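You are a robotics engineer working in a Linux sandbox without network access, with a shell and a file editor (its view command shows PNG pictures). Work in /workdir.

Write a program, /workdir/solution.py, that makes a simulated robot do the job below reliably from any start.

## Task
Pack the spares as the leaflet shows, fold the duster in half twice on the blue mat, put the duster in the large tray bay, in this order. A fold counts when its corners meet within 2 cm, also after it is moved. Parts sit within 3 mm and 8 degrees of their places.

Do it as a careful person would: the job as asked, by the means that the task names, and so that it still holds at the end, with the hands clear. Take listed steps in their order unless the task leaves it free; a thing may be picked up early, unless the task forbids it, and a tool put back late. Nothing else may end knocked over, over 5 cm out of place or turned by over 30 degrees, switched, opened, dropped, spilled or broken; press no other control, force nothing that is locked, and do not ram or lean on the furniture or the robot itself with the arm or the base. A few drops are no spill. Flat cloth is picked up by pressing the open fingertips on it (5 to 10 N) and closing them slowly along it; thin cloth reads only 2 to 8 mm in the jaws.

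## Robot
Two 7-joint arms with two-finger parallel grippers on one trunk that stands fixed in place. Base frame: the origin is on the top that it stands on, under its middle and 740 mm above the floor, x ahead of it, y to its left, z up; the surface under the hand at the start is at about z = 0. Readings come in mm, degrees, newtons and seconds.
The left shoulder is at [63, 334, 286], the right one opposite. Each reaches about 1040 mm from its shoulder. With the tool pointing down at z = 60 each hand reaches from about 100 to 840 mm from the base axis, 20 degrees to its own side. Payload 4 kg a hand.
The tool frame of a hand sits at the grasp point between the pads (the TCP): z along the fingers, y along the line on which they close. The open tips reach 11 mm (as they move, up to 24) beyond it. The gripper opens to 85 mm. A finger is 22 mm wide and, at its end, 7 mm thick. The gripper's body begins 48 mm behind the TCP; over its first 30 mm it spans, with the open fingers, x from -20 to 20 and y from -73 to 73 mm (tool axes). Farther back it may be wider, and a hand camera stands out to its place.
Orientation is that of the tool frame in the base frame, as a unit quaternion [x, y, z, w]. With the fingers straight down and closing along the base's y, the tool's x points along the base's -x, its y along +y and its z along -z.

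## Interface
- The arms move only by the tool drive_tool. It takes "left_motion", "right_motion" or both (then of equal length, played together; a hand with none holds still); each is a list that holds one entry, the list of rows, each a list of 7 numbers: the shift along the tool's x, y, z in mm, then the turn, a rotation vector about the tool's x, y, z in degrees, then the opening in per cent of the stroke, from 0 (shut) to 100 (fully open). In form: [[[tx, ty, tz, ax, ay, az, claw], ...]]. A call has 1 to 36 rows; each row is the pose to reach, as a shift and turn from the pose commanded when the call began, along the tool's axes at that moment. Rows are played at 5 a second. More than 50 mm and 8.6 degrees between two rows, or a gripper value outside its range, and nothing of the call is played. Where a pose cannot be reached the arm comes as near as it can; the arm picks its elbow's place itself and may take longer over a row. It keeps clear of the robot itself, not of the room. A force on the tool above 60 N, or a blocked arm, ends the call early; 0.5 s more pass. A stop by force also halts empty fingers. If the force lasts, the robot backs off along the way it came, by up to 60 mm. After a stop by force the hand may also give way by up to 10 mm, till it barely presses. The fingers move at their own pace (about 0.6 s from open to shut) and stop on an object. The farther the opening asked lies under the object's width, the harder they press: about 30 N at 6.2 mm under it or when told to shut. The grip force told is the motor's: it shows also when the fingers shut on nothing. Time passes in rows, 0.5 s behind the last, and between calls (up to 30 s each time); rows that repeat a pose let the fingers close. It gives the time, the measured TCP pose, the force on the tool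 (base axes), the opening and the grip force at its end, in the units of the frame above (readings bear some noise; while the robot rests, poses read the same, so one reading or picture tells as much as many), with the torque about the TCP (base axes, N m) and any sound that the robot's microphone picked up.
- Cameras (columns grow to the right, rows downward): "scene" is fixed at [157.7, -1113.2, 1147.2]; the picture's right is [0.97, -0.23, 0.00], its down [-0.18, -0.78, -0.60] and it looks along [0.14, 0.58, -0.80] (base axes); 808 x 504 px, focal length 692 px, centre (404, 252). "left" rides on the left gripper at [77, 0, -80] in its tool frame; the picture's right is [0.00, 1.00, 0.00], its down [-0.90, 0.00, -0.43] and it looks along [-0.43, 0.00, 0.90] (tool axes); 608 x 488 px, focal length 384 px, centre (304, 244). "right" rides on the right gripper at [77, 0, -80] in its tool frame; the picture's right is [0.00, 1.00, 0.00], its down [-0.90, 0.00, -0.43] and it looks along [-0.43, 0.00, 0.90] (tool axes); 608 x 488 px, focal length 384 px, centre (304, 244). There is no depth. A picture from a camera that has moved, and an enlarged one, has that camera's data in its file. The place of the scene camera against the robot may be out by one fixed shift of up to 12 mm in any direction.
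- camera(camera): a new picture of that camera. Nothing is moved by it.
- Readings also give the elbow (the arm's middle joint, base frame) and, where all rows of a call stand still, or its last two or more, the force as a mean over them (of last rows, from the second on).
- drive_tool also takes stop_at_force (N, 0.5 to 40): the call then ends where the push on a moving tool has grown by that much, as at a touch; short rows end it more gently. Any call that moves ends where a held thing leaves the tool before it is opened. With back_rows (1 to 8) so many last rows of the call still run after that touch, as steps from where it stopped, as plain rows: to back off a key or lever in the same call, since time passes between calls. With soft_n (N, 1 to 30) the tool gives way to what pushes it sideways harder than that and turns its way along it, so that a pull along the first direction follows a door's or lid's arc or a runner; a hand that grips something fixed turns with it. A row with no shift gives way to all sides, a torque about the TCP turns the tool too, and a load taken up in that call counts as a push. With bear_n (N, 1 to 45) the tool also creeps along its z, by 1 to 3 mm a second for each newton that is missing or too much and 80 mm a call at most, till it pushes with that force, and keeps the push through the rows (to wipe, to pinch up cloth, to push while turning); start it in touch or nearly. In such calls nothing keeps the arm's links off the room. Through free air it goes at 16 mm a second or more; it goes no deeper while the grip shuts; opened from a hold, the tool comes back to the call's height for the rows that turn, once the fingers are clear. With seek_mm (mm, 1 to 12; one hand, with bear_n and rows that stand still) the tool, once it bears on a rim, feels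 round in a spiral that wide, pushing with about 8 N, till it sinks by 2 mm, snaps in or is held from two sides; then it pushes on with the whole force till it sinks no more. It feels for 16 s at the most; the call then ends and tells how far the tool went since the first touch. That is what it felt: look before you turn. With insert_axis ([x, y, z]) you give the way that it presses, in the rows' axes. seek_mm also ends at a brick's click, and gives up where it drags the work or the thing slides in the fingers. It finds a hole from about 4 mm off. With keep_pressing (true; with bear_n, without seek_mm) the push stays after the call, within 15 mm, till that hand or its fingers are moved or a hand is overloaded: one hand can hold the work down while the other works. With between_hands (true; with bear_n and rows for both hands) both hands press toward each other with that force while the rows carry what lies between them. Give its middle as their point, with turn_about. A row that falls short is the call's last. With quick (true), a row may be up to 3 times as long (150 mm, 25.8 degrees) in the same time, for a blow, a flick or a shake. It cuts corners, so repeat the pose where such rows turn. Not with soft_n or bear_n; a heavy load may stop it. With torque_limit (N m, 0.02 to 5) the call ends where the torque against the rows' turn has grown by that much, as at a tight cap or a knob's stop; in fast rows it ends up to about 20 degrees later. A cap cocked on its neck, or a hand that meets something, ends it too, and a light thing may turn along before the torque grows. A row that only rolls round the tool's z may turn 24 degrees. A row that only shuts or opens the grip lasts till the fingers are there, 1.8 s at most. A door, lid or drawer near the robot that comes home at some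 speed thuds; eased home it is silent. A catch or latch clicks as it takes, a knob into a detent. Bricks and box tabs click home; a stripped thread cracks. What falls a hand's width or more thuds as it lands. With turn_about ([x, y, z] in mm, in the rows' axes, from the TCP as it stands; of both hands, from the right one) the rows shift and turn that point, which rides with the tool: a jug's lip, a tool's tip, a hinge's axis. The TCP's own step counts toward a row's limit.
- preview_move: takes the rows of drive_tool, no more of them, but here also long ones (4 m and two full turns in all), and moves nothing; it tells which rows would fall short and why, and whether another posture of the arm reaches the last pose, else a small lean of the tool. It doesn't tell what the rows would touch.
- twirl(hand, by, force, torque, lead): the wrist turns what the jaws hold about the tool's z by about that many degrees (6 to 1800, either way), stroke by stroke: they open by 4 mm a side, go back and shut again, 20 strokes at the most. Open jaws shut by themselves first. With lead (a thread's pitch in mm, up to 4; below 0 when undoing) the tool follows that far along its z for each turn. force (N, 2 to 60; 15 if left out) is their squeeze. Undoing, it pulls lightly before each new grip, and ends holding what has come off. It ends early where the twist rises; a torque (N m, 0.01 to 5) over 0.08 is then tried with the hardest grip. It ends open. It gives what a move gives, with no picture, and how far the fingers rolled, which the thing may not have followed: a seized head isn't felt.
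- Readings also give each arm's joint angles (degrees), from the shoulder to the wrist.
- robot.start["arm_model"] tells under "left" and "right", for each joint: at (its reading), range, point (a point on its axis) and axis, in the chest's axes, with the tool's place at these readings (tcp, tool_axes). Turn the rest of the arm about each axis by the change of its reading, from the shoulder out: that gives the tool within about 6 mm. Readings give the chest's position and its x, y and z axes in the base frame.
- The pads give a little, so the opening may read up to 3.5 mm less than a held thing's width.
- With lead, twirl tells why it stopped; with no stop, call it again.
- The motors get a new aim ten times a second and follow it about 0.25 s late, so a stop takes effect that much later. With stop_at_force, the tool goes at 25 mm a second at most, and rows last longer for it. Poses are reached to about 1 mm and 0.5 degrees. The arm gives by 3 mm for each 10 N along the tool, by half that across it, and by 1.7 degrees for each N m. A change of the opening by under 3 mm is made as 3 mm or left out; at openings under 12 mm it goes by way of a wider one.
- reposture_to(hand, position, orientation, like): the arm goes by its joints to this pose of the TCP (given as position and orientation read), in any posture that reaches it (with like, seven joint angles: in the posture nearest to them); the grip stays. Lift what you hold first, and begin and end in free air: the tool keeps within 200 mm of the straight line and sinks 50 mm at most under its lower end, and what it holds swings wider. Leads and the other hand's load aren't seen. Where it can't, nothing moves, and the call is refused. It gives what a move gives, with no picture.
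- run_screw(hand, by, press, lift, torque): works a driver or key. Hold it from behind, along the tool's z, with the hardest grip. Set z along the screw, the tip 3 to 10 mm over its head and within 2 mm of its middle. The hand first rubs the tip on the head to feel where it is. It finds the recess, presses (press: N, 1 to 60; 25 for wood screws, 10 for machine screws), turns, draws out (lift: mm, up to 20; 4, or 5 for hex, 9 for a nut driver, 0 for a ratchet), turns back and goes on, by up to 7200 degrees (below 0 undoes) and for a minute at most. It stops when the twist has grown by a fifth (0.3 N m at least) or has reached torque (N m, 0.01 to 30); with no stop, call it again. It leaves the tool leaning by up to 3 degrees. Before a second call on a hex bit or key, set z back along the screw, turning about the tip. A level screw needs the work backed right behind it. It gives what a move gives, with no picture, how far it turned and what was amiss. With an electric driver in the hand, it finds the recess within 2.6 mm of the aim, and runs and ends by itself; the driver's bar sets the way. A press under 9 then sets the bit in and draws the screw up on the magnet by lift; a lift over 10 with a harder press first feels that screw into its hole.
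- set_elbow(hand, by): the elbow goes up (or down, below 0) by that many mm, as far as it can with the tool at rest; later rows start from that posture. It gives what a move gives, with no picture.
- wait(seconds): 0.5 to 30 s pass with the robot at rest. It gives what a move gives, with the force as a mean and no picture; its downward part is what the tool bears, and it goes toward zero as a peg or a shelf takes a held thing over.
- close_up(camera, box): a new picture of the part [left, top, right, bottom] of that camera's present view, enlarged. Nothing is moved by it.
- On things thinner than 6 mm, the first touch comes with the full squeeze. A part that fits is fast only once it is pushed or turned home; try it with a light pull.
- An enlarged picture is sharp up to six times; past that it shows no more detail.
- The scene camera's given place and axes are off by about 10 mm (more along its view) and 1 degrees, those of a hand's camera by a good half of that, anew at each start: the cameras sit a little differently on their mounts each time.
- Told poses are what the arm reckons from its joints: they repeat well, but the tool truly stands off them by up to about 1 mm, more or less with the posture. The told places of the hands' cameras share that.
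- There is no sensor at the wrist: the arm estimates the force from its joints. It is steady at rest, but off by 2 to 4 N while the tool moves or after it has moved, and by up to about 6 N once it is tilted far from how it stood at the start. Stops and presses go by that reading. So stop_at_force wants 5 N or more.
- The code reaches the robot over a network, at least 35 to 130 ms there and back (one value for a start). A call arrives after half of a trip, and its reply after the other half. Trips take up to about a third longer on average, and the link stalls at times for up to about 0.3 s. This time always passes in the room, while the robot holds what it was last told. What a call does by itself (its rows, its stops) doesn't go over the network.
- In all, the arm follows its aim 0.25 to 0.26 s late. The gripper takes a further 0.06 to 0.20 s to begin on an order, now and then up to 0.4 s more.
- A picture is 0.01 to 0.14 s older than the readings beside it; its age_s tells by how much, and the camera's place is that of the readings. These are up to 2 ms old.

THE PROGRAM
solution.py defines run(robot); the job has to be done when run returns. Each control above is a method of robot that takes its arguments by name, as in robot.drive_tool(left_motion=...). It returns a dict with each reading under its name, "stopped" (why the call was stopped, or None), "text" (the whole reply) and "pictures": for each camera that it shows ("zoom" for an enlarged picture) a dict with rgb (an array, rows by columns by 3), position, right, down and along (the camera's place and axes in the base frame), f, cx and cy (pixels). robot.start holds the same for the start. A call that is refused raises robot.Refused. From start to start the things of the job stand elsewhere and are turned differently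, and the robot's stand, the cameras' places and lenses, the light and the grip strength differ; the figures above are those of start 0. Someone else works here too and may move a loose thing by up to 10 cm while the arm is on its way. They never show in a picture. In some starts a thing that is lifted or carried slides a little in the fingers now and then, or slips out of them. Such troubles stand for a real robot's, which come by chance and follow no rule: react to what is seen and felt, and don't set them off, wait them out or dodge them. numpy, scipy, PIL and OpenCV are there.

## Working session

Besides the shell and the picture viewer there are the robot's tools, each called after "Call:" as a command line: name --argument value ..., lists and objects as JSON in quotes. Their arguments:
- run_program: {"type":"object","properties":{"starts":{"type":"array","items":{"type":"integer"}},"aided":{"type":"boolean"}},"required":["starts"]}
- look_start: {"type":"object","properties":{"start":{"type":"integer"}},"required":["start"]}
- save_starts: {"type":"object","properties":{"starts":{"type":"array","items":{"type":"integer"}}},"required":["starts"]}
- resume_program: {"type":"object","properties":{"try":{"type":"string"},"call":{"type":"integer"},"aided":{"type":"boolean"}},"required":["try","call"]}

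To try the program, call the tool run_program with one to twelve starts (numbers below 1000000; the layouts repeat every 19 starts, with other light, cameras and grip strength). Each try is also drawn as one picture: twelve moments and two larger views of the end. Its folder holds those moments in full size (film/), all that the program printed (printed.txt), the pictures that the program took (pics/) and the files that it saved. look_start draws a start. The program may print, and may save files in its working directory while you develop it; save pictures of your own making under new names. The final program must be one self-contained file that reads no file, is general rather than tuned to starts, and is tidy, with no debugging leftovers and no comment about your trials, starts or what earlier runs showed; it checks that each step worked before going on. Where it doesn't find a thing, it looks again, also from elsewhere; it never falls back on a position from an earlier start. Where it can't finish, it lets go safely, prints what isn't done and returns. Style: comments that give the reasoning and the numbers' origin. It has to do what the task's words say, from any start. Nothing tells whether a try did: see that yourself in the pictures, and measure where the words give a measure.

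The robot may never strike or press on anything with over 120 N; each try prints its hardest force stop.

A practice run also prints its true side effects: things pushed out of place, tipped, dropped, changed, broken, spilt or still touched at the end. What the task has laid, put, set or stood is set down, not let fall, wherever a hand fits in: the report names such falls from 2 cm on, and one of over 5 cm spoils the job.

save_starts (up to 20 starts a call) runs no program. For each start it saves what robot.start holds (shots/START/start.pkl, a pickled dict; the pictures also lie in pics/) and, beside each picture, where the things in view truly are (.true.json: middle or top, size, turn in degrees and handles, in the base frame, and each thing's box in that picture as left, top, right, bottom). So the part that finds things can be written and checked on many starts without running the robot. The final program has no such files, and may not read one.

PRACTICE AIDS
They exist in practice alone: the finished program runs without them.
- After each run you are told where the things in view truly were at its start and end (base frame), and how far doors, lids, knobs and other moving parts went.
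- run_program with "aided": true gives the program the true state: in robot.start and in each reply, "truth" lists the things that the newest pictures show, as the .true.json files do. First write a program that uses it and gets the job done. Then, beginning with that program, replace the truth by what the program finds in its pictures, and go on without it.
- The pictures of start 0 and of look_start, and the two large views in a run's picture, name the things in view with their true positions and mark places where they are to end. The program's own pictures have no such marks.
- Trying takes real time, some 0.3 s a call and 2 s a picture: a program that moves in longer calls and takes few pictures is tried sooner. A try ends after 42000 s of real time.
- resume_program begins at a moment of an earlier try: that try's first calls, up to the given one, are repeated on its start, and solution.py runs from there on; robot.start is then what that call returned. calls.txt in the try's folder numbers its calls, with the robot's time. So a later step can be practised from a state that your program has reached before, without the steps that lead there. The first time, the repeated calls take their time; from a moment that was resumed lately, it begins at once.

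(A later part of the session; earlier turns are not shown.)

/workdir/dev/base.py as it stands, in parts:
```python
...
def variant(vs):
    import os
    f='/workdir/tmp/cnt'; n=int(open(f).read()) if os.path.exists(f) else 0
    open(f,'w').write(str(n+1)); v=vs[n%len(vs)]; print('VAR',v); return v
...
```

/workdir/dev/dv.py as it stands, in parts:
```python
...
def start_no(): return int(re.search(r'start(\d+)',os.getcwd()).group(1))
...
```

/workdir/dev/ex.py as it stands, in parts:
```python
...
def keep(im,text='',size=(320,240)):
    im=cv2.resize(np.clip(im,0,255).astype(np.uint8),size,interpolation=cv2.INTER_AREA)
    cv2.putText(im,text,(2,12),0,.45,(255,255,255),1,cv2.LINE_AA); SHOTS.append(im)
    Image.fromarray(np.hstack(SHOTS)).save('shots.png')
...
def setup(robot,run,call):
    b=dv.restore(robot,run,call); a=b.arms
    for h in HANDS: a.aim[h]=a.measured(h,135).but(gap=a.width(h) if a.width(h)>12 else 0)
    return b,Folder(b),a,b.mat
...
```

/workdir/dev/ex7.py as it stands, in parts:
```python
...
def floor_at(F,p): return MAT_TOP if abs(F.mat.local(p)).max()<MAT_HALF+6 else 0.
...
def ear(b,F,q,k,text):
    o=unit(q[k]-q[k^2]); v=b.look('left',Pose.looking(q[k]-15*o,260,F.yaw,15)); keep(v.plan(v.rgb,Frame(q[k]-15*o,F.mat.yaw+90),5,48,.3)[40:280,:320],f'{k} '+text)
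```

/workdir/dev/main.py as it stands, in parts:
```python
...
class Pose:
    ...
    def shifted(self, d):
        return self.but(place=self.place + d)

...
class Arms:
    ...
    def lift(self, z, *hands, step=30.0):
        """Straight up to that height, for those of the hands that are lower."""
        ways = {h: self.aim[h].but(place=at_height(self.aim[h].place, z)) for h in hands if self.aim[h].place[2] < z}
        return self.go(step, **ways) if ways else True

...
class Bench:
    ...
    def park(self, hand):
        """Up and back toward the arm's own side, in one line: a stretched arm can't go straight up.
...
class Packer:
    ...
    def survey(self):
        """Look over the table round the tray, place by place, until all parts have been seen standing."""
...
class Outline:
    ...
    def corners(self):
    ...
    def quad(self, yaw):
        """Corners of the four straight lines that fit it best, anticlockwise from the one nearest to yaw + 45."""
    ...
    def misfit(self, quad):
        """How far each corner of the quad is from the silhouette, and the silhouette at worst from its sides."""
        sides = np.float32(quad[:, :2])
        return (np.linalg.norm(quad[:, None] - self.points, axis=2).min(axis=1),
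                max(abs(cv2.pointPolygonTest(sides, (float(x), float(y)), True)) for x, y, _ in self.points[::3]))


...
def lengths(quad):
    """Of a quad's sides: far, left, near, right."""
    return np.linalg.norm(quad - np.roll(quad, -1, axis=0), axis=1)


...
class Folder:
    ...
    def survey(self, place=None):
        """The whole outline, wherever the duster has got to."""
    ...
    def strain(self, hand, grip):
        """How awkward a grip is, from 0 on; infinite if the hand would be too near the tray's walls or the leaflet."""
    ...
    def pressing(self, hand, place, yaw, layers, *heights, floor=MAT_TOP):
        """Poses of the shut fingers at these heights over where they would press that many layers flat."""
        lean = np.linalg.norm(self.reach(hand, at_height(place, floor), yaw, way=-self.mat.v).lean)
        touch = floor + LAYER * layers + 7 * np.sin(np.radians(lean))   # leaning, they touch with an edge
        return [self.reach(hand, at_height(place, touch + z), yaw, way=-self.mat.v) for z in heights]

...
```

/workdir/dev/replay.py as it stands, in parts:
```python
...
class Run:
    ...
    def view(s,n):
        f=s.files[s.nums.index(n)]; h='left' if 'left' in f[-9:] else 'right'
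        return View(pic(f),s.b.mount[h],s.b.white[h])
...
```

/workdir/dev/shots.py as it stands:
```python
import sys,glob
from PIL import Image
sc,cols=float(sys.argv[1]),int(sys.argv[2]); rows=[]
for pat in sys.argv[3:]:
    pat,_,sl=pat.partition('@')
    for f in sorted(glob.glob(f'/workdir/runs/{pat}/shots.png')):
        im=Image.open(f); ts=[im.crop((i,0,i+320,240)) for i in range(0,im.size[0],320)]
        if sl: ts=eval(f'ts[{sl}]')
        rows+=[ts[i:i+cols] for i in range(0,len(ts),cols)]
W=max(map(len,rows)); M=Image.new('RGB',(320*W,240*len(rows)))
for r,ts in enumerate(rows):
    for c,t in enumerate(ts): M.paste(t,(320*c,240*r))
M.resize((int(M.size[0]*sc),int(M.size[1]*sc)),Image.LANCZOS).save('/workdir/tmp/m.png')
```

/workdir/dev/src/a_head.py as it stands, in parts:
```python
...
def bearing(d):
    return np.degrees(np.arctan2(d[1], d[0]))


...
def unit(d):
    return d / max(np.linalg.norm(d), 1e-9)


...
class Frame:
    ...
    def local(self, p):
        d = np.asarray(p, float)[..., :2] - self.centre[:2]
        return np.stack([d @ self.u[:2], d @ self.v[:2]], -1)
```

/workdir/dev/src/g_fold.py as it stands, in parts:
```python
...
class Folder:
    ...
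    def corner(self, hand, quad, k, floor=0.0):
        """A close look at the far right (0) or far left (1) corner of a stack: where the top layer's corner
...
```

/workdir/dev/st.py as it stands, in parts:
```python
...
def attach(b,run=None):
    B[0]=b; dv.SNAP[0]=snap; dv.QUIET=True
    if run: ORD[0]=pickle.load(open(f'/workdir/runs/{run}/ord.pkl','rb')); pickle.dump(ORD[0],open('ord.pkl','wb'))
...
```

View /workdir/tmp/m.png

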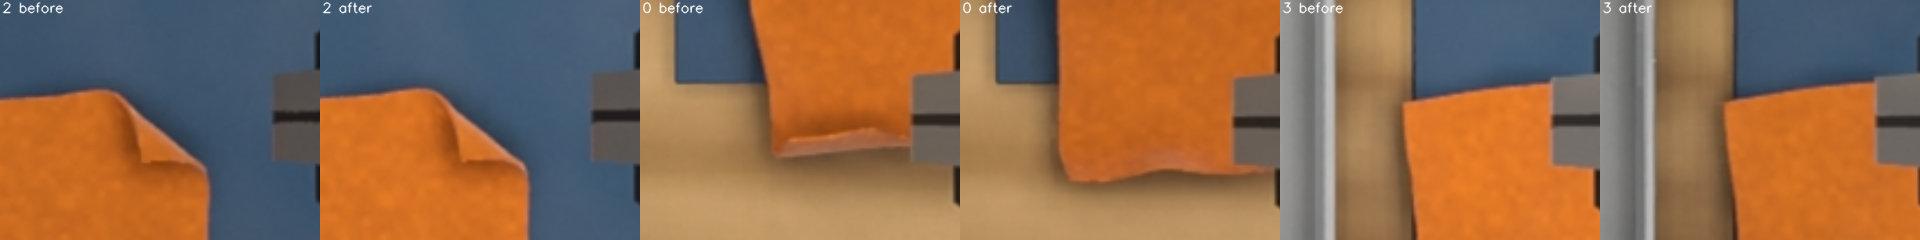

